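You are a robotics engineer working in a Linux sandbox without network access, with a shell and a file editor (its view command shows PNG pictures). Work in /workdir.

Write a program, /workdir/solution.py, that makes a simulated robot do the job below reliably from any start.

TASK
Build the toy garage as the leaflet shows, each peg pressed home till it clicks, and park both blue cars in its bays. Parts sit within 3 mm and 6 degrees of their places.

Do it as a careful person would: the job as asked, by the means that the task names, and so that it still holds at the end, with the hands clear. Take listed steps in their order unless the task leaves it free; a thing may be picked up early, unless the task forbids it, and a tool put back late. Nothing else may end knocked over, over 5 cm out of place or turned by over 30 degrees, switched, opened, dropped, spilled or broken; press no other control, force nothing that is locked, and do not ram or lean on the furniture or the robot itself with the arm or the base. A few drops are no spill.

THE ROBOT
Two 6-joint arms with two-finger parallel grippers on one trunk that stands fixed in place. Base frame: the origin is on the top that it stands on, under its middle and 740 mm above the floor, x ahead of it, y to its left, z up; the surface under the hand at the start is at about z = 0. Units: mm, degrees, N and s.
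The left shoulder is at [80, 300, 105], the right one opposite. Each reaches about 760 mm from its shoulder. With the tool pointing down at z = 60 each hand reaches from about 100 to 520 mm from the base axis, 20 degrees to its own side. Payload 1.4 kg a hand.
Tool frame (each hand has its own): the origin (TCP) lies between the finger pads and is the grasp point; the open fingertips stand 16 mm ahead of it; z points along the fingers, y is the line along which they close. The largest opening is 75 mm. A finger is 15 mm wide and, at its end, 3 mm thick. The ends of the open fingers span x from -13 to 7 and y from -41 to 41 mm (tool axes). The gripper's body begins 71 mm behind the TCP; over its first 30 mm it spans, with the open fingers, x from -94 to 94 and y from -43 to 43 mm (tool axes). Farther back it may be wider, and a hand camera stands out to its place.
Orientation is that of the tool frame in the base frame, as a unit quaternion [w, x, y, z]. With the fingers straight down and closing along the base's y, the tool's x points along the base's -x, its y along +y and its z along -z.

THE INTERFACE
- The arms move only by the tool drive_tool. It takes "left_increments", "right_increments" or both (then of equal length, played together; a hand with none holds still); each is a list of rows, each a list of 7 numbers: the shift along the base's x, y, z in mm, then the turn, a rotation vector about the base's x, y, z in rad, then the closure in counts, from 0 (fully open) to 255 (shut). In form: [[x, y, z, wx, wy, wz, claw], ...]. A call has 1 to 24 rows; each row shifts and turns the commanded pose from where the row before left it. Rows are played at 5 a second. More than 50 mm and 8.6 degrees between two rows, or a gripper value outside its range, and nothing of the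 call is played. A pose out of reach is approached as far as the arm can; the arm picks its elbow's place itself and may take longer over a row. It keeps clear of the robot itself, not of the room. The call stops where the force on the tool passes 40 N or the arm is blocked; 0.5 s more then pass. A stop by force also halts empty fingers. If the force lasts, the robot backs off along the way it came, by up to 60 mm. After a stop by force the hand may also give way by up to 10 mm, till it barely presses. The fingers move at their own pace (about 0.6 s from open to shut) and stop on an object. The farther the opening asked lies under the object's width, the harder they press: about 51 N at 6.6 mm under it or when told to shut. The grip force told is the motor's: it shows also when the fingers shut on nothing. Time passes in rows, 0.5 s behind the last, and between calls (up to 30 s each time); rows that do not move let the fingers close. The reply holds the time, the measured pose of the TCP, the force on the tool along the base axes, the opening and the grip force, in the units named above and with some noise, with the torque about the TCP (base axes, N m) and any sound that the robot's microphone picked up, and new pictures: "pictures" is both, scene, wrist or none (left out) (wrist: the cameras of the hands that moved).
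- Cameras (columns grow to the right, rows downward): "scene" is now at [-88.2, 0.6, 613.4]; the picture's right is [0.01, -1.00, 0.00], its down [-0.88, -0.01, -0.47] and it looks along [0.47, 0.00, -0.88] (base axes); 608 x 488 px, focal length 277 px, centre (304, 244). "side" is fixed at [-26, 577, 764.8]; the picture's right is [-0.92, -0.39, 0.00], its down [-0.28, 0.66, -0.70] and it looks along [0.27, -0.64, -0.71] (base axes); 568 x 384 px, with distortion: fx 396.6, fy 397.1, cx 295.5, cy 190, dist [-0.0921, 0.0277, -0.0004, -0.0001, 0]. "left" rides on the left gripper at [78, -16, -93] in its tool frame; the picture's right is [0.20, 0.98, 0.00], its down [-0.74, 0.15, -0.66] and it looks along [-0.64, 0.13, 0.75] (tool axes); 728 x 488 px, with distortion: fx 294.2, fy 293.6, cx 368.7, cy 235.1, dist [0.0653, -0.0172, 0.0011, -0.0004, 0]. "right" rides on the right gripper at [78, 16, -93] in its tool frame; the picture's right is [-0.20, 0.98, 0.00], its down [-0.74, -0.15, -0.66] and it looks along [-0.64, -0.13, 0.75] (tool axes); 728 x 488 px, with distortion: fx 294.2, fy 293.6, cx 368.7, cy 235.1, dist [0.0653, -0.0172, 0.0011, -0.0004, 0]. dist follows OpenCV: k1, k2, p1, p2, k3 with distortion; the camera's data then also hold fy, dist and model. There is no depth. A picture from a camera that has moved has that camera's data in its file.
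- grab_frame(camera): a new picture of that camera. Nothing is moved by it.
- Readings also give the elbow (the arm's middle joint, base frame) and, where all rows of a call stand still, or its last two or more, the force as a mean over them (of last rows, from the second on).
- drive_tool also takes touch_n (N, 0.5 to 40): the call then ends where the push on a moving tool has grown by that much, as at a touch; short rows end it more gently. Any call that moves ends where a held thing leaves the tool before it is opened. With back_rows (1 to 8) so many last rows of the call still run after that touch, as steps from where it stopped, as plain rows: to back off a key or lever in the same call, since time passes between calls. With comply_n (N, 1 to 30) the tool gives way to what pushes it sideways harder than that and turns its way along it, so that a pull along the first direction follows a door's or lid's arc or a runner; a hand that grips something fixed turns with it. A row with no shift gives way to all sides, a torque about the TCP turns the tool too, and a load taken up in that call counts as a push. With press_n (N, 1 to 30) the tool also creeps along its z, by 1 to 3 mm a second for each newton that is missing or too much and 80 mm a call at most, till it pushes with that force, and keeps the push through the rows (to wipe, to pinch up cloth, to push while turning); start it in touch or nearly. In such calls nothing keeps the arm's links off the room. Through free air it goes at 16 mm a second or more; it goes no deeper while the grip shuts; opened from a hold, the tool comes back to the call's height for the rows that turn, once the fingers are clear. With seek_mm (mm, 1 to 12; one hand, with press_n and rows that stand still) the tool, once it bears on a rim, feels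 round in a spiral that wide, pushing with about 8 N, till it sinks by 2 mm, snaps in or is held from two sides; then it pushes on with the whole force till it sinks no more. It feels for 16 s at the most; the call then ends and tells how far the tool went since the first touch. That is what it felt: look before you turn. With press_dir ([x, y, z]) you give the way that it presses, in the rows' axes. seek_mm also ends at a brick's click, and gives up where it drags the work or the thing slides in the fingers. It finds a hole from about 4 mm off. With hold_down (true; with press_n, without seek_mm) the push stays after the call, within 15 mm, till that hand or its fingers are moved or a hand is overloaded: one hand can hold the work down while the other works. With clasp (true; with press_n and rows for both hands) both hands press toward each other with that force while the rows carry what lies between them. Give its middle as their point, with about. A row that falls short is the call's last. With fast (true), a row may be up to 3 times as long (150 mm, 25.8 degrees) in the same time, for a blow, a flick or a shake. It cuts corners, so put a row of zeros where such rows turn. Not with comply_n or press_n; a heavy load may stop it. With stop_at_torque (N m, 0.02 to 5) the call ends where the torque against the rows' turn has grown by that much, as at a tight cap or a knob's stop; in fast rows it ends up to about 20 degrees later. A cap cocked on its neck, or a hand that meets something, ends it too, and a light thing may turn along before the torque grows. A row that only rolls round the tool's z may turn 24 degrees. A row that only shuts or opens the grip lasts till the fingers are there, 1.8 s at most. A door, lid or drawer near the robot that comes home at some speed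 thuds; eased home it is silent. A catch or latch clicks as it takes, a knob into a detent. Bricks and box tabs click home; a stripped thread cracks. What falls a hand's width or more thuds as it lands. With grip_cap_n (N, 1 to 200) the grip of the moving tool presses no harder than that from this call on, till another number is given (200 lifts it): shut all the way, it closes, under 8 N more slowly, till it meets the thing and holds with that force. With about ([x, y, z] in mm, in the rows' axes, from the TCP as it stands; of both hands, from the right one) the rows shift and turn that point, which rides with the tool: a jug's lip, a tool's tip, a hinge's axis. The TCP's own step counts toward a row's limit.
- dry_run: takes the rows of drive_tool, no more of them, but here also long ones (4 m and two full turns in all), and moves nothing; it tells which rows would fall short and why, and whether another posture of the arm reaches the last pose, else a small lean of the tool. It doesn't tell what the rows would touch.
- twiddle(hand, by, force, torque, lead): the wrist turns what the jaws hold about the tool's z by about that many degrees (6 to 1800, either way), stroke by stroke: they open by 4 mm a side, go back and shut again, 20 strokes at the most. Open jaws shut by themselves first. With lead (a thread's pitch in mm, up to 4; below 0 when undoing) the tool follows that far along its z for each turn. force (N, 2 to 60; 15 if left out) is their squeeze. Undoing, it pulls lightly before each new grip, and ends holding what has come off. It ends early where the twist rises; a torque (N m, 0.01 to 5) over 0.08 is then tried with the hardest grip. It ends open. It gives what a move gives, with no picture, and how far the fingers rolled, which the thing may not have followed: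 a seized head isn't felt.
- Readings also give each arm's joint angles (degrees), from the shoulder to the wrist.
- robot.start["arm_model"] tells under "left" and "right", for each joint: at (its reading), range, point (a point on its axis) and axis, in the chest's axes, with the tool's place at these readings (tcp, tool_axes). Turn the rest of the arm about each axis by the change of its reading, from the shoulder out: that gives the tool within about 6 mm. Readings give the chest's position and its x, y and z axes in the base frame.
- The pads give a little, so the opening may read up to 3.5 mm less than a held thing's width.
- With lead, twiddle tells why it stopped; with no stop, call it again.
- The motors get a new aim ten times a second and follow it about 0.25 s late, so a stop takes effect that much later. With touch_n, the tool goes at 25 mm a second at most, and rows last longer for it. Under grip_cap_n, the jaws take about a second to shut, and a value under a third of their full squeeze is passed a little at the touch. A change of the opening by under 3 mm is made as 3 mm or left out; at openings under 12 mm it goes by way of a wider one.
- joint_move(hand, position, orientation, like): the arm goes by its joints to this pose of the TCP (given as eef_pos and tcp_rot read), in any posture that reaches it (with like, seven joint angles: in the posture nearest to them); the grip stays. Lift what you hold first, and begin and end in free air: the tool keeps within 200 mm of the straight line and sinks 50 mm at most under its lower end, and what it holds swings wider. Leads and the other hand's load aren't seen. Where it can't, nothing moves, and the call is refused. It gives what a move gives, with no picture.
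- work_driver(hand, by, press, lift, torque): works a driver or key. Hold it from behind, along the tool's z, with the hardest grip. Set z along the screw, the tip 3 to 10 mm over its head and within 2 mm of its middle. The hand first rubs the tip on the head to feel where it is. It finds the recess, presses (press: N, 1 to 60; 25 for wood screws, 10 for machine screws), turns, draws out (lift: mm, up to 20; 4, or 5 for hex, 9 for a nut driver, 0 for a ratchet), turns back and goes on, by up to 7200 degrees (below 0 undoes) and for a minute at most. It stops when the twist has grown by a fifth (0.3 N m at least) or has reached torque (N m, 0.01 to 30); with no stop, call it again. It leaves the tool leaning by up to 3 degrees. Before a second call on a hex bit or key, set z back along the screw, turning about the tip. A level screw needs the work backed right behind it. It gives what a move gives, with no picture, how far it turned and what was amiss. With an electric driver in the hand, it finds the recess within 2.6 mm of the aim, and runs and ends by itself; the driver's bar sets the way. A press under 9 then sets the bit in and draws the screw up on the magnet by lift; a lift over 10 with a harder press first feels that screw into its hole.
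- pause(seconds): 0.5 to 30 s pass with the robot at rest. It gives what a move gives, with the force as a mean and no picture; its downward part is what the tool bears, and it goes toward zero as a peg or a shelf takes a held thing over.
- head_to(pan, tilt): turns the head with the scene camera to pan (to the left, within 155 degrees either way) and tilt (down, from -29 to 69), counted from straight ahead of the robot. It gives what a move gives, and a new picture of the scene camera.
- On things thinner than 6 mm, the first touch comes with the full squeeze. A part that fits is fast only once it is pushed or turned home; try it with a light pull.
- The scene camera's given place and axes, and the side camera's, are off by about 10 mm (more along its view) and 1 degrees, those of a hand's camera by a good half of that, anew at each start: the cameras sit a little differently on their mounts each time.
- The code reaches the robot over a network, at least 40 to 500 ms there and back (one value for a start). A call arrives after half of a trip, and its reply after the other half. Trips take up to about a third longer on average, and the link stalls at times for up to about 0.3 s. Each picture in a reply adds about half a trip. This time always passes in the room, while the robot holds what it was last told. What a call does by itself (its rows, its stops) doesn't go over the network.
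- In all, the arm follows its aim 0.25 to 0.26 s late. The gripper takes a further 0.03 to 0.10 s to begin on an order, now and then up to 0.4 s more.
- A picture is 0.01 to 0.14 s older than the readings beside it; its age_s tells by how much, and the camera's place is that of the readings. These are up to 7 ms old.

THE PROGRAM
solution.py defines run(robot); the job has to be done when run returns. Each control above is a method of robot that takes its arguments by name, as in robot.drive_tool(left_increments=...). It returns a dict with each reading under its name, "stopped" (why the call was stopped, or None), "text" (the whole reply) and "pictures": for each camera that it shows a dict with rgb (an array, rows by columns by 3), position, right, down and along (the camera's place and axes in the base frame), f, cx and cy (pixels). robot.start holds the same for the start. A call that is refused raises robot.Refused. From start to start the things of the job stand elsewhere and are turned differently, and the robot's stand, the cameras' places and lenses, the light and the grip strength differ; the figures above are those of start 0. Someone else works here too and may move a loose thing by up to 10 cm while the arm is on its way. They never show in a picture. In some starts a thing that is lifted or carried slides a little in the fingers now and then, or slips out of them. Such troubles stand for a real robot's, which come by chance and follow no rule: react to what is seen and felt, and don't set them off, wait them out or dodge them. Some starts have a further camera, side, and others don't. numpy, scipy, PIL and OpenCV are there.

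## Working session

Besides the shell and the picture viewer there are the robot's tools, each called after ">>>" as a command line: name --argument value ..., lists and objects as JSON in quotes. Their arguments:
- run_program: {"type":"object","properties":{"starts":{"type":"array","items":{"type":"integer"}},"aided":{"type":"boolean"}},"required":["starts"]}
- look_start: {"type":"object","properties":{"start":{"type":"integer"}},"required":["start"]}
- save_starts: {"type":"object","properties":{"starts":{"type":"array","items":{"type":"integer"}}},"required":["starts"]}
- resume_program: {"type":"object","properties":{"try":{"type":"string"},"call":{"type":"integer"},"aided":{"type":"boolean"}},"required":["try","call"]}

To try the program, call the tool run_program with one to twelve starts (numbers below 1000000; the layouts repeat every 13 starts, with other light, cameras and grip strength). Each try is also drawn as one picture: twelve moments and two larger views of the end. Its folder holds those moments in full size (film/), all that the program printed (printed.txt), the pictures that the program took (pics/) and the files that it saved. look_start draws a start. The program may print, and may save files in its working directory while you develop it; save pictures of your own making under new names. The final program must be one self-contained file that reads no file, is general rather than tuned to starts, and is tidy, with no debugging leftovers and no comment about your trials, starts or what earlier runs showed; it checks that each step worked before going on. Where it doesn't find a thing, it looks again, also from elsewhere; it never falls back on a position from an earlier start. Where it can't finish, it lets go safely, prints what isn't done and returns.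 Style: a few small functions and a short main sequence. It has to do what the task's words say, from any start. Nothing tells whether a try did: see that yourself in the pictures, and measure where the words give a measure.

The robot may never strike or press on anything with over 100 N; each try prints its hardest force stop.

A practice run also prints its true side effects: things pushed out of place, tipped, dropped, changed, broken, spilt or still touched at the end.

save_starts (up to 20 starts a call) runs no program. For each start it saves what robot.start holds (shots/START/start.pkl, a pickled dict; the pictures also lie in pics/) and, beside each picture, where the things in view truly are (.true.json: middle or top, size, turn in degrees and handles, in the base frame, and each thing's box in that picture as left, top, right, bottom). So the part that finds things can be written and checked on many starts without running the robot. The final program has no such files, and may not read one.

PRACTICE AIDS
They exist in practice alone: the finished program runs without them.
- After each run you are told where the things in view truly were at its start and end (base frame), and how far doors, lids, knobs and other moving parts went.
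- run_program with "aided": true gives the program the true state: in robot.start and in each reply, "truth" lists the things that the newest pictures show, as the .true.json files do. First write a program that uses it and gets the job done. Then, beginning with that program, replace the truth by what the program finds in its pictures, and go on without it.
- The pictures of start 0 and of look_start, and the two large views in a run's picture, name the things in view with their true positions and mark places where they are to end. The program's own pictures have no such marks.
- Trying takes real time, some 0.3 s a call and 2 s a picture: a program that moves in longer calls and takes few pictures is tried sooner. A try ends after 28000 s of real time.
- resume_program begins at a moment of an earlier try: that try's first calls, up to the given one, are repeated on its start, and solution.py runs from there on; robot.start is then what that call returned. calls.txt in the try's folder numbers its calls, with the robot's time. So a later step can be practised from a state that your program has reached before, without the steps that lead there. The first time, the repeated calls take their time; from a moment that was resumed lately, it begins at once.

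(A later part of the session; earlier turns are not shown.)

```bash
cd /workdir; cat src/a_geom.py src/b_parts.py src/c_arm.py
```

```text
"""Builds the toy garage as its leaflet shows, with two soft arms and their hand cameras."""
import copy

import cv2
import numpy as np
from scipy.spatial import ConvexHull
from scipy.spatial.transform import Rotation

X, Y, Z = 0, 1, 2
EYE = np.eye(4)


def dbg(*a): print(*a, flush=True)  #dbg
def dbg_drive(*a): pass  #dbg
def dbg_view(*a): pass  #dbg
def dbg_mark(*a): pass  #dbg
def dbg_state(*a): pass  #dbg
class Trouble(Exception):
    """A step did not work out."""


# ---------------------------------------------------------------- poses (4 x 4, mm and degrees, also in stacks)

def shift(x, y=0.0, z=0.0):
    pose = np.tile(EYE, np.broadcast(x, y, z).shape + (1, 1))
    pose[..., X, 3], pose[..., Y, 3], pose[..., Z, 3] = x, y, z
    return pose


def turn(axis, degrees):
    angle, i, j = np.radians(degrees), (axis + 1) % 3, (axis + 2) % 3
    pose = np.tile(EYE, np.shape(angle) + (1, 1))
    pose[..., i, i] = pose[..., j, j] = np.cos(angle)
    pose[..., j, i], pose[..., i, j] = np.sin(angle), -np.sin(angle)
    return pose


def twist(six):
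    """The pose given by a shift and a rotation vector."""
    six = np.asarray(six, float)
    pose = shift(six[..., 0], six[..., 1], six[..., 2])
    pose[..., :3, :3] = Rotation.from_rotvec(np.radians(six[..., 3:])).as_matrix()
    return pose


def rotvec(pose):
    return np.degrees(Rotation.from_matrix(pose[..., :3, :3]).as_rotvec())


def inv(pose):
    return np.linalg.inv(pose)


def apply(pose, points):
    points = np.asarray(points, float)
    moved = np.atleast_2d(points) @ np.swapaxes(pose[..., :3, :3], -1, -2) + pose[..., None, :3, 3]
    return moved[..., 0, :] if points.ndim == 1 else moved


def norm(vectors):
    return np.linalg.norm(vectors, axis=-1)


def unit(vectors):
    return vectors / (norm(vectors)[..., None] + 1e-12)


def adjoint(pose):
    """Maps a small twist in the axes of a pose to the same motion about the origin (turn in rad)."""
    rot, rad = pose[:3, :3], np.radians(1)
    return np.block([[rot, np.cross(pose[:3, 3], rot.T).T * rad], [np.zeros((3, 3)), rot * rad]])


def between(start, end, shares):
    """Poses on the straight way from start to end."""
    poses = twist(np.outer(shares, np.r_[0, 0, 0, rotvec(end @ inv(start))])) @ start
    poses[:, :3, 3] = start[:3, 3] + np.outer(shares, end[:3, 3] - start[:3, 3])
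    return poses


def raised(pose, height):
    return shift(0, 0, height) @ pose


def six(M): return np.r_[M[:3,3],rotvec(M)]  #dbg
# ---------------------------------------------------------------- the kit, as convex solids (origin: middle of the foot)

RED, ORANGE, YELLOW, GREEN, BLUE, BROWN, LIGHT, SLATE, DARK, GREY = range(10)
SIGHTS = unit(np.array([(np.cos(2.4 * k), np.sin(2.4 * k), np.tan(np.arcsin(k / 80))) for k in range(-79, 80)]))


def block(length, width, low, high, x=0, y=0):
    return [(x + i * length / 2, y + j * width / 2, z) for i in (-1, 1) for j in (-1, 1) for z in (low, high)]


def lathe(profile, x=0, y=0):
    return [(x + r * np.cos(a), y + r * np.sin(a), z) for r, z in profile for a in np.arange(16) * np.pi / 8]


def prism(side, width, y=0):
    return [(x, y + j * width / 2, z) for x, z in side for j in (-1, 1)]


def peg(length, width, low, high, x, y):
    return block(length, width, low, high - 2, x, y) + block(length - 2.2, width - 2.2, low, high, x, y), GREY, 0


def paint(length, width, z, x, y, colour=LIGHT):
    return block(length, width, z, z + 0.1, x, y), colour, 0


class Solids:
    """A union of convex bodies."""

    def __init__(self, bodies):
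        planes = [np.unique(ConvexHull(body).equations.round(5) + 0.0, axis=0) for body in bodies]
        self.first = np.cumsum([0] + [len(p) for p in planes[:-1]])
        self.planes = np.concatenate(planes).astype(np.float32)

    def distance(self, points):
        """How far the points lie outside, or less."""
        heights = points.astype(np.float32) @ self.planes[:, :3].T + self.planes[:, 3]
        return np.maximum.reduceat(heights, self.first, axis=-1).min(-1)

    def hides(self, points, eye):
        rate = (points - eye) @ self.planes[:, :3].T
        share = -(self.planes[:, :3] @ eye + self.planes[:, 3] + 0.05) / np.where(abs(rate) < 1e-9, 1e-9, rate)
        enters = np.maximum.reduceat(np.where(rate < 0, share, -9), self.first, axis=1)
        leaves = np.minimum.reduceat(np.where(rate < 0, 9, share), self.first, axis=1)
        return ((enters < leaves) & (enters < 0.999) & (leaves > 0)).any(1)


def edge_samples(corners, step):
    """Points along the edges of a convex body: place, direction and the two faces' normals."""
    hull, samples, walked = ConvexHull(corners), [], step / 2
    for i, neighbours in enumerate(hull.neighbors):
        for j in neighbours[neighbours > i]:
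            faces = hull.equations[[i, j], :3]
            if faces[0] @ faces[1] < 0.9999:
                a, b = hull.points[np.intersect1d(hull.simplices[i], hull.simplices[j])]
                length = norm(b - a)
                for s in np.arange(walked % step, length, step):
                    if length < 4 or 0.8 < s < length - 0.8:
                        samples.append([a + (b - a) * s / length, (b - a) / length, *faces])
                walked -= length
    return np.reshape(samples, (-1, 4, 3))


class Shape:
    """One kind of part.

    bodies: (corners, colour, radius of the edges); symmetry: turns about z that leave it as it is;
    rests: directions that can point down; key: a point within its first body;
    grips: (point, closing direction, width, cost); depths: (how far beyond the TCP that point may lie, cost);
    socket: where it takes its peg; step: spacing of the edge samples.
    """

    def __init__(self, name, bodies, key, grips=(), depths=((3, 0),), socket=(0, 0, 0), symmetry=1, rests=(), step=2.0):
        self.name, self.key, self.grips, self.depths, self.socket = name, np.array(key, float), grips, depths, socket
        self.turns = turn(Z, np.arange(symmetry) * 360 / symmetry)
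        thick = [np.ptp(corners, axis=0).min() > 0.2 for corners, _, _ in bodies]
        solid = [body for body, is_thick in zip(bodies, thick) if is_thick]
        self.solids = Solids([corners for corners, _, _ in solid])
        self.corners = np.concatenate([corners for corners, _, _ in solid])
        low, high = self.corners.min(0), self.corners.max(0)
        self.size, self.centre, self.tint = high - low, (low + high) / 2, bodies[0][1]
        self.radius = norm(self.corners - self.centre).max()
        self.box = np.array(block(*self.size[:2], 0, high[Z]))
        self.rests = [self.resting(down) for down in [(0, 0, -1), *rests]]
        samples = [edge_samples(b[0], step if is_thick else 2.5 * step) for b, is_thick in zip(bodies, thick)]
        body = np.repeat(np.arange(len(bodies)), [len(s) for s in samples])
        samples = np.concatenate(samples)
        keep = np.random.default_rng(0).permutation(np.flatnonzero(self.solids.distance(samples[:, 0]) > -0.2))
        self.points, self.along, self.face1, self.face2 = samples[keep].transpose(1, 0, 2)
        self.colour, self.bevel = (np.array([b[k] for b in bodies])[body[keep]] for k in (1, 2))
        self.painted = ~np.array(thick)[body[keep]]
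        self.outward = unit(self.face1 + self.face2)
        self.seam = np.zeros(len(keep), bool)
        for corners, colour, _ in solid:
            self.seam |= (self.colour == colour) & (Solids([corners]).distance(self.points + self.outward * 0.5) < 0.1)
        self.depth = np.array([min(w for w in np.ptp(b[0], axis=0) if w > 0.2) / 2 for b in bodies])[body[keep]]
        self.middles, self.tints = np.array([np.mean(b[0], 0) for b in bodies]), np.array([b[1] for b in bodies])
        self.stakes = np.array([np.ptp(b[0], axis=0)[:2].min() for b in bodies[1:]] + [0])[np.arange(len(bodies)) - 1]
        self.outlines = np.array([self.outline(sight) for sight in SIGHTS])

    def outline(self, sight):
        """The samples at which a colour ends, seen from that direction."""
        k = np.flatnonzero((self.face1 @ sight * (self.face2 @ sight) < 0) & ~self.seam & (self.colour != GREY))[:240]
        return np.resize(k[~self.solids.hides(self.points[k], self.centre + 1000 * sight)], 160)

    def resting(self, down):
        """The pose in which it rests on z = 0 with that direction down, its key point over the origin."""
        down = unit(np.array(down, float))
        axis = unit(np.cross(down, [0, 0, -1])) if abs(down[Z]) < 1 - 1e-6 else np.array([1, 0, 0])
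        pose = twist(np.r_[0, 0, 0, axis * np.degrees(np.arccos(-down[Z]))])
        key = apply(pose, self.key)
        return shift(-key[X], -key[Y], -apply(pose, self.corners)[:, Z].min()) @ pose


BOTH = (-1, 1)
ALONG, ACROSS, UPRIGHT = np.eye(3)
TIP = (11, 0.8)
WEDGE = [(-60.3, 0), (60.3, 0), (60.3, 5.7), (-60.3, 82)]
WHEEL = [(6.5 * np.cos(a), 6.5 + 6.5 * np.sin(a)) for a in np.arange(16) * np.pi / 8]
BASE_PEGS = [*[peg(10, 10, 14, 24, x, 68 * s) for x in (-122, 0) for s in BOTH],
             peg(11, 5, 14, 23, -85, 0), peg(11, 5, 14, 23, -37, 0), peg(24, 10, 14, 23, 45.4, 0)]
DECK_PEGS = [peg(5, 11, 6, 15, -62, 0), *[peg(7, 7, 6, 15, -62, 41 * s) for s in BOTH],
             *[peg(30, 3.5, 6, 14, 0, 73 * s) for s in BOTH]]

BASE = Shape('base', [(block(280, 170, 0, 14), SLATE, 1.5), paint(123.5, 34.4, 14, -69.7, 0), *BASE_PEGS,
                      *[paint(17.2, 3.7, 14, 29.45 * k - 120.3, 52.8 * s) for k in range(9) for s in BOTH]],
             key=(80, 0, 12), step=4)
DECK = Shape('deck', [(block(150, 164, 0, 6), GREEN, 1), (block(56, 10, 6, 21.7), LIGHT, 1), *DECK_PEGS,
                      *[(lathe([(4.7, 6), (4.7, 6.1)], 61 * i, 68 * j), GREY, 0) for i in BOTH for j in BOTH],
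                      *[paint(76, 1.4, 6, 0, 34 * i + 20.4 * j) for i in BOTH for j in BOTH],
                      *[paint(1.4, 42, 6, 37.65 * j, 34 * i) for i in BOTH for j in BOTH]],
             key=(52, 0, 5), grips=[((x, 0, 15), ACROSS, 10, abs(x) / 15) for x in (-18, 0, 18)], depths=[(10, 0)], step=4)
RAMP = Shape('ramp', [(prism([*WEDGE[:2], (60.3, 1), (-60.3, 75.5)], 47.6), ORANGE, 0),
                      *[(prism(WEDGE, 3, 22.5 * s), ORANGE, 0) for s in BOTH]],
             key=(-25, 0, 25), socket=(-30, 0, 0), step=3,
             grips=[((-30, 0, 35), ACROSS, 48, 0), ((-45, 0, 55), ACROSS, 48, 0.5), ((-5, 0, 22), ACROSS, 48, 0.5),
                    *[((15, y, 16.5), unit(np.array([0.278, 0, 0.96])), 46, 1) for y in (-6, 6)]],
             rests=[(0, 1, 0), (0, -1, 0), (-1, 0, 0), (76.3, 0, 120.6)])
PILLAR = Shape('pillar', [(block(18, 18, 0, 70), RED, 1), (lathe([(3.8, 70), (3.8, 80.6), (3.1, 82)]), RED, 0)],
               key=(0, 0, 35), grips=[((0, 0, z), way, 18, 0) for z in (20, 54) for way in (ALONG, ACROSS)],
               depths=[(3, 0), TIP], symmetry=4, rests=[(0, 1, 0)])
PUMP = Shape('pump', [(block(22.8, 15.9, 39, 45), RED, 1.8), (block(22, 15, 0, 39), LIGHT, 1.5),
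                      *[(block(3, 3.9, 14, 32, 12.1 * s), DARK, 1.2) for s in BOTH],
                      *[(block(14, 0.1, 24.8, 34, 0, 7.55 * s), DARK, 0) for s in BOTH]],
             key=(0, 0, 42), depths=[(3, 0), TIP, (16, 2.5)], symmetry=2,
             grips=[((0, 0, 31), ACROSS, 16, 0), ((0, 0, 11), ACROSS, 15, 0.3), ((0, 0, 41), ALONG, 23, 0.5),
                    ((0, 0, 6), ALONG, 22, 0.3), ((0, 0, 23), ALONG, 27, 1), ((0, 0, 22.5), UPRIGHT, 45, 1)],
             rests=[(0, 1, -0.01), (1, 0, -0.17), (0, 0, 1)], step=1.5)
LAMP = Shape('lamp', [(block(13.8, 13.8, 0, 18), DARK, 0.7), (lathe([(3.8, 18), (2.9, 52.4)]), DARK, 0),
                      (lathe([(4.1, 52.4), (7.55, 57.6), (7.55, 63.5), (3.1, 67.5)]), LIGHT, 0)],
             key=(0, 0, 9), depths=[(9, 0)], symmetry=4, rests=[(0, 1, -0.01)], step=1.5,
             grips=[((0, 0, z), way, width, cost) for z, width, cost in ((10, 14, 0), (60, 15, 3)) for way in (ALONG, ACROSS)])
SIGN = Shape('sign', [(block(4, 28, 35.2, 63), BLUE, 0.8), (block(13, 19, 0, 15.7), BLUE, 0.8),
                      (block(3.6, 5.8, 15.7, 35.2), GREY, 0)],
             key=(0, 10, 49), depths=[(9, 0)], symmetry=2, rests=[(1, 0, 0.095), (0, 1, -0.13)], step=1.5,
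             grips=[((0, 0, 9), ALONG, 13, 0), ((0, 0, 9), ACROSS, 19, 0.3), ((0, 0, 50), ALONG, 4, 1),
                    ((0, 0, 50), ACROSS, 28, 2)])
RAIL = Shape('railing', [(block(40, 9, 0, 11), YELLOW, 0.5), (block(90, 8.6, 19.2, 24), YELLOW, 0.5),
                         *[(block(6, 8.6, 11, 19.2, 14 * s), YELLOW, 0.5) for s in BOTH],
                         *[(block(6, 8.6, 0, 19.2, 42.1 * s), YELLOW, 0.5) for s in BOTH]],
             key=(0, 0, 5.5), depths=[(3, 0), (12, 0.5)], symmetry=2, rests=[(0, 1, 0), (0, 0, 1)],
             grips=[((0, 0, 14), ACROSS, 9, 0), *[((x, 0, 15), ACROSS, 9, 1) for x in (-40, 40)],
                    *[((x, 0, 12), UPRIGHT, 24, 0.5) for x in (-42, -14, 14, 42)]])
CAR = Shape('car', [(prism([(-33, 4), (33, 4), (33, 17), (-13.8, 17.4), (-33, 14)], 29.3), BLUE, 2),
                    (prism([(-11, 17), (25, 17), (13, 25), (-4, 25)], 23.8), DARK, 1),
                    (block(19, 25.2, 25, 26, 4.4), YELLOW, 0.4),
                    *[(prism([(x + 20.1 * i, z) for x, z in WHEEL], 4, 14 * j), DARK, 0.5) for i in BOTH for j in BOTH]],
            key=(-22, 0, 11), depths=[(8, 0), (14, 1)], rests=[(0, 1, 0), (0, -1, 0), (0, 0, 1)],
            grips=[((0, 0, 11), ACROSS, 30, 0), *[((x, 0, 10), ACROSS, 32, 1) for x in (-21, 21)], ((4, 0, 15), UPRIGHT, 26, 2)])


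def tray(length, width):
    return Shape('tray', [(block(length - 6, width - 6, 0, 1), BROWN, 0),
                          *[(block(3, width - 6, 0, 10.5, s * (length - 3) / 2), BROWN, 1) for s in BOTH],
                          *[(block(length - 6, 3, 0, 10.5, 0, s * (width - 3) / 2), BROWN, 1) for s in BOTH]],
                 key=(0, 0, 0.5), step=10)


TRAYS = [tray(312, 254), tray(312, 220)]


class Part:
    """A thing whose place is given in the frame of its carrier: the table (None), an arm's tool or the base."""

    def __init__(self, shape, place):
        self.shape, self.place, self.carrier, self.source = shape, place, None, place[:3, 3]

    def attach(self, carrier):
        self.place, self.carrier = inv(carrier.pose) @ self.pose if carrier else self.pose, carrier

    @property
    def pose(self):
        return self.carrier.pose @ self.place if self.carrier else self.place

    @property
    def centre(self):
        return apply(self.pose, self.shape.centre)

    @property
    def lowest(self):
        return apply(self.pose, self.shape.corners)[:, Z].min()


# ---------------------------------------------------------------- the arms

JOINT_AXES = (Z, Y, Y, Y, Z, X)
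LINKS = [EYE, shift(20, 0, 105), shift(0, 0, 264) @ turn(Y, -90), shift(245, 0, 60), shift(74), EYE]
FLANGE = shift(166.3, 0, -44) @ turn(Y, 90)
JOINT_LOW, JOINT_HIGH = np.array([[-145, -85, 28, -85, -84, -114], [145, 112, 170, 85, 84, 114]])
BACKLASH = np.array([0.15, 0, 0, 0, 0, 0.1])
FRICTION = np.array([0.35, 1.0, 0.7, 0.85, 0.65, 0.65])  # how far a joint rests behind its command
STIFFNESS = np.array([80e3, 80e3, 80e3, 10e3, 10e3, 10e3])  # N mm per rad
JOINT_SETS = np.arange(64)[:, None] >> np.arange(6) & 1
CAMERA_TURN = {1: (-34.34, -27.99, 74.71), -1: (-29.5, -36.21, 96.8)}


def chain(root, q):
    """The frames of the six joints and of the tool."""
    frames = [root]
    for k, (link, axis) in enumerate(zip(LINKS, JOINT_AXES)):
        frames.append(frames[-1] @ link @ turn(axis, q[..., k]))
    return frames[1:] + [frames[-1] @ FLANGE]


def unchain(root, tool):
    """The joint angles for a pose of the tool; NaN where the arm is too short."""
    tool = inv(root) @ tool
    x, z = tool[..., :3, X], tool[..., :3, Z]
    wrist = tool[..., :3, 3] - 44 * x - 166.3 * z
    swing = np.arctan2(wrist[..., Y], wrist[..., X])
    cos, sin = np.cos(swing), np.sin(swing)
    sideways = np.arcsin(np.clip(cos * z[..., Y] - sin * z[..., X], -1, 1))
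    pitch = np.arctan2(-z[..., Z], cos * z[..., X] + sin * z[..., Y])
    out, up = norm(wrist[..., :2]) - 20 - 74 * np.cos(pitch), wrist[..., Z] - 105 + 74 * np.sin(pitch)
    forearm = np.hypot(245, 60)
    bend = (out ** 2 + up ** 2 - 264 ** 2 - forearm ** 2) / (2 * 264 * forearm)
    bend = np.arccos(np.where(abs(bend) <= 1, bend, np.nan))
    shoulder = np.arctan2(out, up) - np.arctan2(forearm * np.sin(bend), 264 + forearm * np.cos(bend))
    elbow = bend + np.arctan2(60, 245)
    across = np.stack([-sin * np.cos(pitch), cos * np.cos(pitch), 0 * pitch], -1)
    upward = np.stack([cos * np.sin(pitch), sin * np.sin(pitch), np.cos(pitch)], -1)
    roll = np.arctan2((np.cross(upward, z) * x).sum(-1), -(upward * x).sum(-1))
    return np.degrees(np.stack([swing, shoulder, elbow, pitch + np.pi / 2 - shoulder - elbow, sideways, roll], -1))


def slack_of(q):
    """Degrees left to the nearest joint limit; negative where there is no such posture."""
    return np.nan_to_num(np.minimum(q - JOINT_LOW, JOINT_HIGH - q), nan=-99).min(-1)


def jacobian(frames, point):
    """The shift of a point on the tool and the tool's turn, per degree of each joint (joints in rows)."""
    axes = np.stack([frame[..., :3, axis] for frame, axis in zip(frames, JOINT_AXES)], -2)
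    levers = point[..., None, :] - np.stack([frame[..., :3, 3] for frame in frames[:6]], -2)
    return np.concatenate([np.radians(np.cross(axes, levers)), axes], -1)


def strain(frames, point, force):
    """How far each joint's command has to lead, so that the point pushes with that force."""
    return np.degrees(np.degrees(jacobian(frames, point)[..., :3] @ force) / STIFFNESS)


class Arm:
    """One arm. Joint angles are those it reads; poses are true ones, as far as its errors are known.

    errors: the twist of its foot, the offsets of its joints and the twist of its camera about the TCP;
    drift: a further correction, which holds only near the present posture.
    """

    def __init__(self, robot, name, side):
        self.robot, self.name, self.side = robot, name, side
        self.foot = shift(60, 300 * side, 0)
        self.mount = twist([78, -16 * side, -93, *CAMERA_TURN[side]])
        self.errors, self.drift, self.sag, self.friction = np.zeros(18), EYE, np.zeros(6), FRICTION
        self.claw, self.heard, self.lagging = 0, '', None
        self.load, self.grasp, self.leeway = None, EYE, 75
        self.take(robot.start)
        self.aim = self.q

    def take(self, reply):
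        """Notes the readings of a reply."""
        a, s = reply[self.name + '_joint angles'], -self.side
        pose = chain(self.foot, np.array([s * a[0], a[1], a[3], a[4], s * (90 - a[5]), s * a[6]]))[-1]
        told = shift(*reply[self.name + '_eef_pos'])
        told[:3, :3] = Rotation.from_quat(np.roll(reply[self.name + '_tcp_rot'], -1)).as_matrix()
        told[:3, :3] = between(pose, told, [0.5])[0, :3, :3]
        self.q = unchain(self.foot, told)
        self.lagging = np.clip(self.q if self.lagging is None else self.lagging, self.q - BACKLASH, self.q + BACKLASH)
        self.gap, self.force = reply[self.name + '_gripper_width'], np.array(reply[self.name + '_ft_force'])
        self.picture = reply['pictures'].get(self.name)

    def frames(self, q):
        return chain(self.drift @ self.foot @ twist(self.errors[:6]), q + self.errors[6:12])

    def solve(self, tool):
        return unchain(self.drift @ self.foot @ twist(self.errors[:6]), tool) - self.errors[6:12]

    @property
    def pose(self):
        return self.frames(self.lagging)[-1]

    @property
    def camera(self):
        """The camera's pose in the tool's frame."""
        return twist(self.errors[12:]) @ self.mount

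    def spaced(self, postures, pace):
        """The way through the postures, in steps of at most pace mm."""
        way = [postures[0]]
        for q in postures[1:]:
            poses = chain(self.foot, np.linspace(way[-1], q, 9))[-1]
            far = norm(np.diff(poses[:, :3, 3], axis=0)).max() / pace
            turned = norm(rotvec(poses[1:] @ inv(poses[:-1]))).max() / min(7.5, pace / 4)
            way += list(np.linspace(way[-1], q, int(8 * max(far, turned)) + 2)[1:])
        return np.array(way)

    def drive(self, aims=(), still=1, **options):
        """Takes the command through these joint angles, then rests for some rows."""
        way = self.spaced([self.aim, *np.clip(np.reshape(aims, (-1, 6)), JOINT_LOW - 4, JOINT_HIGH + 4)], 45)
        way = np.r_[way, np.tile(way[-1], (still, 1))]
        poses = chain(self.foot, way)[-1]
        steps = np.c_[np.diff(poses[:, :3, 3], axis=0), np.radians(rotvec(poses[1:] @ inv(poses[:-1])))]
        for k in range(0, len(steps), 24):
            rows = {self.name + '_increments': [[*map(float, step), int(self.claw)] for step in steps[k:k + 24]]}
            if np.ptp(way[k:k + 25], axis=0).max() > 3 and 'fall short' in self.robot.dry_run(**rows)['text']:
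                raise Trouble(f'the {self.name} arm cannot go that way')
            reply = self.robot.drive_tool(**rows, **options)
            self.take(reply)
            self.heard += reply.get('heard', '')
            dbg_drive(self, rows, options, reply)  #dbg
            self.aim = self.q if reply['stopped'] else way[:k + 25][-1]
            if reply['stopped']:
                raise Trouble(f'the {self.name} arm was stopped: {reply["stopped"]}')

    def learn(self, heading):
        """Notes how far the joints that have just run this way rest behind their command."""
        if norm(self.force) < 4:
            surprise = abs(heading) * (self.aim - self.q - self.sag - heading * self.friction)
            self.sag = self.sag + 0.4 * surprise
            self.friction = np.clip(self.friction + 0.1 * heading * surprise, 0.5 * FRICTION, 2 * FRICTION)

    def follow(self, postures, pace):
        """Moves through the postures, each joint's command leading by what its friction and load take."""
        way = self.spaced([self.lagging, *postures], pace)
        heading = np.clip(np.diff(way, axis=0) / 0.05, -1, 1)
        self.drive(way[1:] + self.sag + heading * (self.friction + BACKLASH), 2)
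        self.learn(heading[-1] * (abs(way[-1] - way[-3:][0]) > 0.5))

    def line(self, tool, pace=12):
        """Moves straight to a pose."""
        count = int(norm(tool[:3, 3] - self.pose[:3, 3]) / (0.9 * pace)) + 1
        way = self.solve(between(self.pose, tool, np.arange(1, count + 1) / count))
        if slack_of(way).min() < -3:
            raise Trouble(f'the {self.name} arm cannot reach so far')
        self.follow(way, pace)

    def settle(self, tool, point, allowed, slant=(0, 0), tries=3):
        """Works off what friction has left of a move, by those joints that spoil least when they jerk.

        allowed: how far the point (given in the tool's frame) and the turn may be off, along the world's axes;
        slant: the shift along x and y that may go with each mm of height.
        """
        gauge = np.diag(1 / np.array(allowed, float))
        gauge[Z, :2] = -np.divide(slant, allowed[:2])
        for _ in range(tries):
            here = apply(self.pose, point)
            miss = np.r_[apply(tool, point) - here, rotvec(tool @ inv(self.pose))] @ gauge
            slopes = jacobian(self.frames(self.lagging), here) @ gauge * JOINT_SETS[..., None]
            steps = np.linalg.solve(slopes @ slopes.swapaxes(1, 2) + 0.02 * np.eye(6), (slopes @ miss)[..., None])[..., 0]
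            left = ((miss - (steps[:, None] @ slopes)[:, 0]) ** 2).sum(1) + 0.13 ** 2 * (slopes ** 2).sum((1, 2))
            if left[0] < max(1, left.min() + 0.3):
                break
            step = steps[left.argmin()]
            heading = np.sign(step)
            step = step + (self.lagging - self.q + heading * BACKLASH) * abs(heading)
            lead, before = self.aim - self.q - self.sag, self.q
            taut = self.q + self.sag + heading * np.maximum(self.friction, heading * lead)
            self.drive([taut, taut + step], 3)
            self.learn(heading * (heading * (self.q - before) > 0.25))

    def relax(self):
        self.drive([self.q + self.sag])

    def open(self, gap):
        self.claw = np.clip(round(255 - gap * 3.37), 0, 255)
        self.drive()
```

```bash
cd /workdir; cat src/d_view.py src/e_find.py
```

```text
# ---------------------------------------------------------------- pictures

# The outline of a finger as the hand's camera sees it: up its outer front edge, down its inner back edge.
FINGER = np.array([(6.7, 23.3, -50), (6.8, 17.3, -36), (6.75, 10.2, -19), (6.7, 7.6, -12.8), (6.5, 6.9, -8.4),
                   (6.5, 5.4, 0), (6.7, 2.75, 13.8), (6.2, 2.05, 15.5), (5.8, 0, 14.8), (-4.4, 0, 14.7),
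                   (-16.7, 0, 1.25), (-24.8, 0.55, -7.8), (-40.9, 1.65, -25.7), (-55.3, 2.65, -41.6)])


def band(value, a, b, c, d):
    return np.clip(np.minimum((value - a) / (b - a), (d - value) / (d - c)), 0, 1)


def colour_maps(rgb):
    """How well each pixel goes with each of the kit's colours (0 to 255), whatever the light."""
    some = rgb[::4, ::4].reshape(-1, 3).astype(np.float32)
    pale = some[(some.min(1) > 0.7 * some.max(1)) & (some.max(1) > 120)]
    white = np.percentile(pale, 70, axis=0) if len(pale) > 300 else np.full(3, 200)
    smooth = cv2.GaussianBlur(rgb, (0, 0), 0.8).astype(np.float32) / white.astype(np.float32)
    hue, strength, value = cv2.split(cv2.cvtColor(smooth, cv2.COLOR_RGB2HSV))
    hue = np.where(hue > 320, hue - 360, hue)
    lit = band(value, 0.12, 0.22, 8, 9)
    maps = [band(hue, -30, -15, 11, 18) * band(strength, 0.3, 0.5, 2, 3) * lit,
            band(hue, 11, 17, 44, 52) * band(np.maximum(strength, 1.35 * strength * value), 0.52, 0.62, 8, 9) * lit,
            band(hue, 33, 39, 62, 75) * band(strength, 0.42, 0.56, 2, 3) * lit,
            band(hue, 105, 122, 147, 158) * band(strength, 0.2, 0.35, 2, 3) * lit,
            band(hue, 185, 198, 235, 255) * band(strength, 0.28, 0.45, 2, 3) * lit,
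            band(hue, 12, 20, 42, 50) * band(strength, 0.17, 0.27, 0.62, 0.72) * lit,
            band(value, 0.5, 0.78, 8, 9) * band(strength, -2, -1, 0.22, 0.33),
            band(value, 0.25, 0.38, 0.68, 0.88) * band(strength, -2, -1, 0.22, 0.32),
            band(value, -2, -1, 0.35, 0.6) * band(strength * value, -2, -1, 0.12, 0.2), 0 * hue]
    return np.stack([(255 * m).astype(np.uint8) for m in maps])


class View:
    """A picture with the place it was taken from.

    slack: the twist by which the tool was off its reckoned pose; free: how far each pixel sees past the robot.
    """

    def __init__(self, picture, arm=None, balls=None):
        self.rgb, self.arm = picture['rgb'], arm
        self.focal = np.array([picture['f'], picture.get('fy', picture['f'])], np.float32)
        self.middle = np.array([picture['cx'], picture['cy']], np.float32)
        self.distortion = np.array(picture.get('dist', np.zeros(5)), np.float32)
        self.colours = colour_maps(self.rgb)
        self.free = np.pad(np.full(np.subtract(self.rgb.shape[:2], 10), 2000, np.uint16), 5)
        if arm:
            self.q, self.gap, self.balls = arm.lagging, arm.gap, balls
            self.place()
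            self.mask_robot()
        else:
            self.pose = shift(*picture['position'])
            self.pose[:3, :3] = np.c_[picture['right'], picture['down'], picture['along']]

    def place(self, slack=(0, 0, 0, 0, 0, 0)):
        self.slack, self.tool = slack, self.arm.frames(self.q)[-1] @ twist(slack)
        self.pose = self.tool @ self.arm.camera

    def pixel(self, points):
        """Where points given in the camera's axes show."""
        depth = np.maximum(points[..., Z], 1)
        x, y = points[..., X] / depth, points[..., Y] / depth
        k1, k2, p1, p2, _ = self.distortion
        r = np.minimum(x * x + y * y, 3)
        gain = 1 + r * (k1 + r * k2) + 2 * (p1 * y + p2 * x)
        return np.stack([x * gain + p2 * r, y * gain + p1 * r], -1) * self.focal + self.middle

    def index(self, points):
        """Row and column for points in the camera's axes; what is out of view lands on the border."""
        pixels = self.pixel(points) + 0.5
        return (np.clip(pixels[..., 1], 0, self.free.shape[0] - 1).astype(np.int32),
                np.clip(pixels[..., 0], 0, self.free.shape[1] - 1).astype(np.int32))

    def shows(self, points):
        points = apply(inv(self.pose), points)
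        return self.free[self.index(points)] > abs(points[..., Z])

    def covers(self, points):
        """Whether points on the table are shown from steeply enough to tell what is there."""
        return self.shows(points) & (norm(points - self.pose[:3, 3]) < 1.75 * self.pose[Z, 3])

    def blank(self, points, value=0):
        """Marks the convex outline of points on the hand in the map of the free area."""
        pixels = self.pixel(apply(inv(self.arm.camera), points))
        outline = cv2.convexHull(np.clip(pixels, -3000, 3000).round().astype(np.int32))
        cv2.fillConvexPoly(self.free, outline, value)
        cv2.polylines(self.free, [outline], True, value, 5)

    def mask_robot(self):
        camera, middles = self.arm.camera, apply(inv(self.pose), self.balls[:, :3])
        self.free[:] = 2000
        for k in np.argsort(-middles[:, Z]):
            if middles[k, Z] > max(self.balls[k, 3] + 10, 0.5 * norm(middles[k])):
                cv2.circle(self.free, np.int32(self.pixel(middles[k])), int(
                    (self.balls[k, 3] + 2.5) * self.focal[0] * norm(middles[k]) / middles[k, Z] ** 2), int(middles[k, Z]), -1)
        root = np.array([(6.7, 3, -70), (6.7, 25, -70), (-65, 3, -55)])
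        for side in (self.arm.side, -self.arm.side):
            for points in (FINGER[3:12], np.r_[FINGER[:4], FINGER[11:], [(6.7, 0.5, -8)], root]):
                self.blank((points + [0, self.gap / 2, 0]) * [1, side, 1], 1)
            rows, columns = np.nonzero(self.free == 1)
            rays = (np.c_[columns, rows] - self.middle) / self.focal
            rays = np.c_[rays / (1 + self.distortion[0] * norm(rays)[:, None] ** 2), np.ones(len(rays))] @ camera[:3, :3].T
            to_front = (camera[X, 3] - 8) / np.maximum(-rays[:, X], 0.2)
            to_pad = (self.gap / 2 + 1.5 - side * camera[Y, 3]) / np.maximum(side * rays[:, Y], 0.01)
            self.free[rows, columns] = np.clip(np.maximum(to_front, to_pad * (side * camera[Y, 3] < self.gap / 2 - 3)), 2, 160)
        self.blank(block(100, 190, -75, -58, -42))
        cv2.rectangle(self.free, (0, 0), np.subtract(self.free.shape[::-1], 1), 0, 9)

    def sees(self, part):
        """The part's pose in the camera's axes."""
        return inv(self.arm.camera) @ part.place if self.arm and part.carrier is self.arm else inv(self.pose) @ part.pose

    def profiles(self, image, pixels, normals, steps):
        spots = (pixels[:, None] + normals[:, None] * steps[:, None]).astype(np.float32)
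        return cv2.remap(image, spots[..., 0], spots[..., 1], cv2.INTER_LINEAR).astype(np.float32)

    def edges(self, pixels, normals, colours, reach):
        """How far along its normal the edge lies for each sample, and how clear it is (0 to 1)."""
        steps, sideways = np.arange(-reach - 1.5, reach + 1.6, 0.5), normals @ [[0, -1], [1, 0]]
        shades = sum(self.profiles(self.rgb, pixels + k * sideways, normals, steps) for k in (-1, 0, 1)) / 3
        slope = norm(shades[:, 3:] - shades[:, :-3])
        fading = np.zeros_like(slope)
        for colour in np.unique(colours):
            own = self.profiles(self.colours[colour], pixels[colours == colour], normals[colours == colour], steps)
            fading[colours == colour] = (own[:, :-3] - own[:, 3:]) / 255
        steps, before, here, after = steps[1:-4] + 0.75, slope[:, :-2], slope[:, 1:-1], slope[:, 2:]
        merit = np.sqrt(here) * np.clip(1 + 4 * fading[:, 1:-1], 0, 2) * np.exp(-(steps / reach) ** 2)
        merit *= (here > before) & (here >= after) & (here > 7)
        best = np.arange(len(pixels)), merit.argmax(1)
        fine = 0.25 * (before - after)[best] / np.minimum((before - 2 * here + after)[best], -1e-3)
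        return steps[best[1]] + np.clip(fine, -0.5, 0.5), np.minimum(1, here[best] / 45) * (merit[best] > 0)


def visible_edges(view, part, others=()):
    """The part's edge samples that the view shows: points and directions in the camera's axes, pointing so
    that the part lies on their left; their colours; and how far to trust them (1 on a plain outline)."""
    shape, pose = part.shape, view.sees(part)
    eye = inv(pose)[:3, 3]
    sight = unit(eye - shape.points)
    facing1, facing2 = (shape.face1 * sight).sum(1), (shape.face2 * sight).sum(1)
    fold, outline = (shape.face1 * shape.face2).sum(1), facing1 * facing2 < 0
    across = unit(np.cross(shape.along, sight))
    flip = np.sign((across * shape.outward).sum(1))[:, None]
    bulge = np.where(outline[:, None], across * flip, shape.outward)
    points = apply(pose, shape.points + shape.bevel[:, None] * (bulge - (shape.face1 + shape.face2) / (1 + fold[:, None])))
    crease = (np.minimum(facing1, facing2) > 0.15) & (fold < 0.8) & ~shape.painted
    k = np.flatnonzero((outline | crease) & ~shape.seam & (view.free[view.index(points)] > abs(points[:, Z])))
    k = k[~shape.solids.hides(shape.points[k], eye)]
    for other in others:
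        local = inv(view.sees(other))
        ray = unit(apply(pose, shape.centre))
        near = norm(np.cross(apply(view.sees(other), other.shape.centre), ray)) < other.shape.radius + shape.radius
        if other is not part and near and len(k):
            k = k[~other.shape.solids.hides(apply(local, points[k]), local[:3, 3])]
    grazing = (np.maximum(facing1, facing2) < 0.22) & (fold < 0.8)
    trust = np.where(outline, np.where(grazing, 0.1, 1), 0.4)
    return points[k], (shape.along * flip)[k] @ pose[:3, :3].T, np.where(outline, shape.colour, GREY)[k], trust[k]


class Sighting:
    """The edges found in one view near where a part's edges are expected."""

    def __init__(self, view, part, others, reach):
        self.view, self.part, self.count = view, part, 0
        points, along, colours, trust = visible_edges(view, part, others)
        if len(points) >= 8:
            pixels = view.pixel(points)
            self.normals = unit(view.pixel(points + 0.1 * along) - pixels) @ [[0, 1], [-1, 0]]
            offsets, clear = view.edges(pixels, self.normals, colours, reach)
            self.points, self.found = apply(inv(view.sees(part)), points), pixels + self.normals * offsets[:, None]
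            self.weights = clear * trust * min(1, 60 / len(points)) / 0.3 ** 2
            self.count, self.hits = (trust == 1).sum(), ((trust == 1) & (clear > 0) & (abs(offsets) < 1)).sum()

    def equations(self, tolerance):
        """Misses in pixels, their weights, and their change with a motion of the part about the world's origin."""
        view = self.view
        points = apply(view.sees(self.part), self.points)
        misses = ((view.pixel(points) - self.found) * self.normals).sum(1)
        slopes = np.stack([((view.pixel(points + 0.01 * e) - self.found) * self.normals).sum(1) - misses
                           for e in np.eye(3)], 1) / 0.01 @ view.pose[:3, :3].T
        weights = self.weights / (1 + (misses / tolerance) ** 2) ** 1.5
        return misses, weights, np.c_[slopes, np.cross(apply(view.pose, points), slopes)]


SLACK = np.array([0.6, 0.6, 0.6, 0.15, 0.15, 0.15])
ARM_ERRORS = np.array([12, 12, 12, 1, 1, 0.01, 1.5, 1.5, 2, 4, 3, 4, 0.2, 0.2, 0.3, 0.15, 0.15, 0.15])


def adjust(views, doubts, others=(), reaches=(4, 2.5, 2), arms=(), slack=SLACK):
    """Fits parts, the views' slack and the errors of the given arms to the edges in the views.

    doubts gives each part's spread as a twist about its middle, in its carrier's axes.
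    Returns for each part the share of its outline that was found, and the number of samples looked for.
    """
    blocks = {**{view: slack for view in views}, **doubts, **{arm: ARM_ERRORS for arm in arms}}
    ends = np.cumsum([len(spread) for spread in blocks.values()])
    slot = {thing: np.arange(end - len(blocks[thing]), end) for thing, end in zip(blocks, ends)}
    prior = np.concatenate(list(blocks.values())).astype(float) ** -2
    state = np.concatenate([v.slack for v in views] + [np.zeros(6 * len(doubts))] + [arm.errors for arm in arms])
    first = {part: part.place for part in doubts}
    pivot = {part: shift(*apply(first[part], part.shape.centre)) for part in doubts}

    def motions(view, part):
        links = {}
        for moved in (thing for thing in (part, part.carrier) if thing in doubts):
            frame = view.tool if moved.carrier is view.arm else moved.pose @ inv(moved.place)
            links[moved] = adjoint(frame @ pivot[moved] @ shift(*state[slot[moved]][:3]))
        if part.carrier is not view.arm:
            links[view] = -adjoint(view.tool)
            if view.arm in arms:
                joints = [adjoint(f)[:, 3 + axis] for f, axis in zip(view.arm.frames(view.q), JOINT_AXES)]
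                links[view.arm] = np.c_[-adjoint(view.arm.foot), -np.array(joints).T, links[view]]
        return np.concatenate([slot[thing] for thing in links]), np.hstack(list(links.values()))

    for reach in reaches:
        sightings = [s for s in (Sighting(v, p, others, reach) for v in views for p in doubts) if s.count]
        for tolerance in (reach / 2, reach / 3, max(reach / 5, 0.5)):
            matrix, pull = np.diag(prior), prior * state
            for sighting in sightings:
                misses, weights, slopes = sighting.equations(tolerance)
                k, links = motions(sighting.view, sighting.part)
                matrix[np.ix_(k, k)] += links.T @ (slopes.T * weights @ slopes) @ links
                pull[k] += links.T @ (slopes.T * weights @ misses)
            state = state - np.linalg.solve(matrix, pull)
            for arm in arms:
                arm.errors = state[slot[arm]]
            for view in views:
                view.place(state[slot[view]])
            for part in doubts:
                part.place = pivot[part] @ twist(state[slot[part]]) @ inv(pivot[part]) @ first[part]
    tally = {part: np.sum([(s.hits, s.count) for s in sightings if s.part is part] + [(0, 0)], 0) for part in doubts}
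    return {part: (hits / max(count, 1), count) for part, (hits, count) in tally.items()}


def find_camera(arm, views):
    """Finds how the camera sits on its mount, from the outline of the open fingers."""
    along = np.concatenate([k + (np.arange(n) + 0.5) / n for k, n in enumerate([8, 8, 3, 3, 4, 5, 3, 3, 2, 4, 4, 6, 5])])
    sides = np.repeat(BOTH, len(along))[:, None]
    points, ahead = ((np.tile(np.stack([np.interp(t, range(len(FINGER)), c) for c in FINGER.T], 1), (2, 1))
                      + [0, views[0].gap / 2, 0]) * np.c_[sides ** 2, sides, sides ** 2] for t in (along, along + 0.01))
    lens, nominal, spread = views[0], arm.mount, np.array([8, 8, 8, 0.5, 0.5, 0.5])

    def project(six, what=points):
        return lens.pixel(apply(inv(nominal @ twist(six)), what))

    normals = unit(project(np.zeros(6), ahead) - project(np.zeros(6))) @ [[0, 1], [-1, 0]] * sides
    tries = np.mgrid[-14:15:2, -14:15:2, -24:25:3, :1, :1, :1].reshape(6, -1).T
    shade = np.clip(np.mean([view.rgb.max(2) for view in views], 0), 70, 130).astype(np.float32)
    spots = project(tries).astype(np.float32)
    outside, inside = (cv2.remap(shade, spots + np.float32(k * normals), None, cv2.INTER_LINEAR) for k in (4, -4))
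    six = tries[(outside - inside).mean(1).argmax()].astype(float)
    for reach in (8, 6, 4, 3, 2, 2):
        pixels = project(six)
        offsets, clear = np.hstack([view.edges(pixels, normals, np.full(len(pixels), DARK), reach) for view in views])
        slopes = np.tile(np.stack([((project(six + 0.01 * e) - pixels) * normals).sum(1) / 0.01 for e in np.eye(6)], 1),
                         (len(views), 1))
        change = np.zeros(6)
        for tolerance in (reach / 2, reach / 3, reach / 5):
            weighted = slopes.T * clear / (1 + ((slopes @ change - offsets) / tolerance) ** 2) ** 1.5
            change = np.linalg.solve(weighted @ slopes + np.diag(spread ** -2.0), weighted @ offsets - six / spread ** 2)
        six += change
    if ((abs(offsets) < 1) & (clear > 0)).mean() < 0.5:
        raise Trouble(f'the {arm.name} camera does not show its fingers')
    arm.mount = nominal @ twist(six)
    for view in views:
        view.place()
        view.mask_robot()


# ---------------------------------------------------------------- finding parts

def overlap(view, shape, poses, count, margin):
    """For poses in the camera's axes: how well the outline borders on its colours, and how much of it is in view."""
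    rot, place = poses[:, :3, :3], poses[:, None, :3, 3]
    middle = apply(poses, shape.centre)
    sight = -(middle[:, None] @ rot)[:, 0]
    k = shape.outlines[(sight @ SIGHTS.T).argmax(1), :count]
    across = np.cross(shape.along[k], unit(sight)[:, None])
    across /= np.copysign(np.maximum(norm(across), 0.2), (across * shape.outward[k]).sum(-1))[..., None]
    points, across = (v @ np.swapaxes(rot, 1, 2) for v in (shape.points[k], across))
    margin = np.maximum(margin, 1.6 * middle[:, Z:] / view.focal[0])
    inner = view.index(points + place - across * np.minimum(margin, shape.depth[k])[..., None])
    outer = view.index(points + place + across * margin[..., None])
    fit = view.colours[(shape.colour[k], *inner)] / 255 * (1 - view.colours[(shape.colour[k], *outer)] / 400)
    weight = (view.free[inner] > middle[:, Z:]) * (200 / np.maximum(norm(middle), 200)[:, None]) ** 2 / count
    return np.array([(fit * weight).sum(1), weight.sum(1)])


def match(views, shape, poses, count, margin):
    """How well the shape fits the views in each of these poses (0 to 1)."""
    sums, keys = np.zeros((2, len(poses))), apply(poses, shape.key)
    for view in views:
        k = np.flatnonzero(view.covers(keys) if count < 50 else np.ones(len(poses)))
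        for some in np.array_split(k, len(k) * count // 60000 + 1) if len(k) else ():
            sums[:, some] += overlap(view, shape, inv(view.pose) @ poses[some], count, margin)
    return sums[0] / (sums[1] + 0.02)


def copies(views):
    return [copy.copy(view) for view in views]


def facing(views, part, most=4):
    """The views that show the part best."""
    points = apply(part.pose, part.shape.points[:40])
    merits = [view.shows(points).mean() / norm(view.pose[:3, 3] - part.centre) ** 2 for view in views]
    return [views[k] for k in np.argsort(merits)[::-1][:most] if merits[k] > 0.1 * max(merits)]


def climb(score, spread, margins, count=120):
    """The twist of about that spread with the best score(twists as poses, margin), by ever narrower sampling."""
    rng, mean, scatter = np.random.default_rng(0), np.zeros(6), np.diag(np.square(spread))
    for margin in margins:
        tries = rng.multivariate_normal(mean, scatter, count)
        tries[0] = mean
        best = tries[np.argsort(-score(twist(tries), margin))[:count // 8]]
        mean, scatter = best.mean(0), 0.25 * scatter + 0.75 * np.cov(best.T)
    return mean


def align(view, parts, spread):
    """Corrects a view's pose roughly, by the parts that it shows. Returns how well they fit then."""
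    pivot = shift(*np.mean([part.centre for part in parts], 0))

    def score(moves, margin):
        fit, seen = sum(overlap(view, p.shape, inv(pivot @ moves @ inv(pivot) @ view.pose) @ p.pose, 160 // len(parts),
                                margin) * p.shape.radius for p in parts)
        return fit / (seen + 3)

    move = twist(climb(score, spread, np.geomspace(max(spread[X], 2), 1.5, 14), 320))
    fit = score(move[None], 1.5)[0]
    slack = inv(view.arm.frames(view.q)[-1]) @ pivot @ move @ inv(pivot) @ view.tool
    view.place(np.r_[slack[:3, 3], rotvec(slack)])
    return fit


def snap(views, part, spread, margin):
    """Moves a part roughly onto its colours in the views."""
    pivot = shift(*apply(part.place, part.shape.centre))
    frame, local = part.pose @ inv(part.place) @ pivot, inv(pivot) @ part.place
    move = climb(lambda moves, width: match(views, part.shape, frame @ moves @ local, 80, width),
                 spread, np.geomspace(margin, 1.2, 7), 56)
    part.place = pivot @ twist(move) @ local


def votes(views, colour, points):
    """How many views show that colour at each of the points, and how many show it at all."""
    tinted, seen = np.zeros(len(points)), np.full(len(points), 0.1)
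    for view in views:
        shown = view.covers(points)
        tinted += view.colours[colour][view.index(apply(inv(view.pose), points))] / 255 * shown
        seen += shown
    return tinted, seen


def candidates(views, shape, low, high, floor, taken=(), most=6):
    """The likeliest parts of a kind that rest at that height, between two corners (x, y), with their scores."""
    step = max(2.5, shape.radius / 14)
    cells = np.mgrid[low[X]:high[X]:step, low[Y]:high[Y]:step, floor:floor + 1].reshape(3, -1).T
    poses = []
    for rest in shape.rests:
        keys = cells + apply(rest, shape.key)
        tinted, seen = votes(views, shape.tint, keys)
        k = np.flatnonzero(tinted / seen > 0.5)
        for part in taken:
            k = k[part.shape.solids.distance(apply(inv(part.pose), keys[k])) > 2]
        k = k[np.argsort(-(tinted / (seen + 1))[k])[:2500]]
        upright = abs(rest[Z, Z]) > 0.999
        yaws = np.arange(0, 360 / (len(shape.turns) if upright else 1), np.clip(350 / shape.radius, 4, 12))
        poses.append((shift(*cells[k].T)[:, None] @ turn(Z, yaws) @ rest).reshape(-1, 4, 4))
    poses, found = np.concatenate(poses), []
    for count, kept in ((10, 3000), (40, 500)):
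        poses = poses[np.argsort(-match(views, shape, poses, count, step))[:kept]] if len(poses) else poses
    while len(poses) and len(found) < most:
        part = Part(shape, poses[0])
        near = facing(views, part)
        snap(near, part, [step, step, step * 0.7, 0, 0, 5], step)
        found.append((match(near, shape, part.pose[None], 160, 1.2)[0], part))
        poses = poses[distance_between(shape, poses[0], poses) > 3 * step + 2]
    return sorted(found, key=lambda pair: -pair[0])


def right_way_round(views, part):
    """Turns a plate that looks nearly alike both ways so that its pegs and paint lie where the views show them."""
    def agreement(pose):
        total, spots = 0, apply(pose, part.shape.middles)
        for view in views:
            shades = view.colours[(slice(None), *view.index(apply(inv(view.pose), spots)))] / 255
            shades[GREY] = 1 - shades[part.shape.tint]
            total += ((shades[part.shape.tints, range(len(spots))] - 0.5) * view.shows(spots) * part.shape.stakes).sum()
        return total

    part.place = max(part.place, part.place @ turn(Z, 180), key=agreement)


def distance_between(shape, pose, others):
    """How far a corner of the part moves at most from the pose to the others, as far as one can tell."""
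    return np.min([norm(apply(others, shape.box) - apply(pose @ same, shape.box)).max(-1) for same in shape.turns], 0)
```

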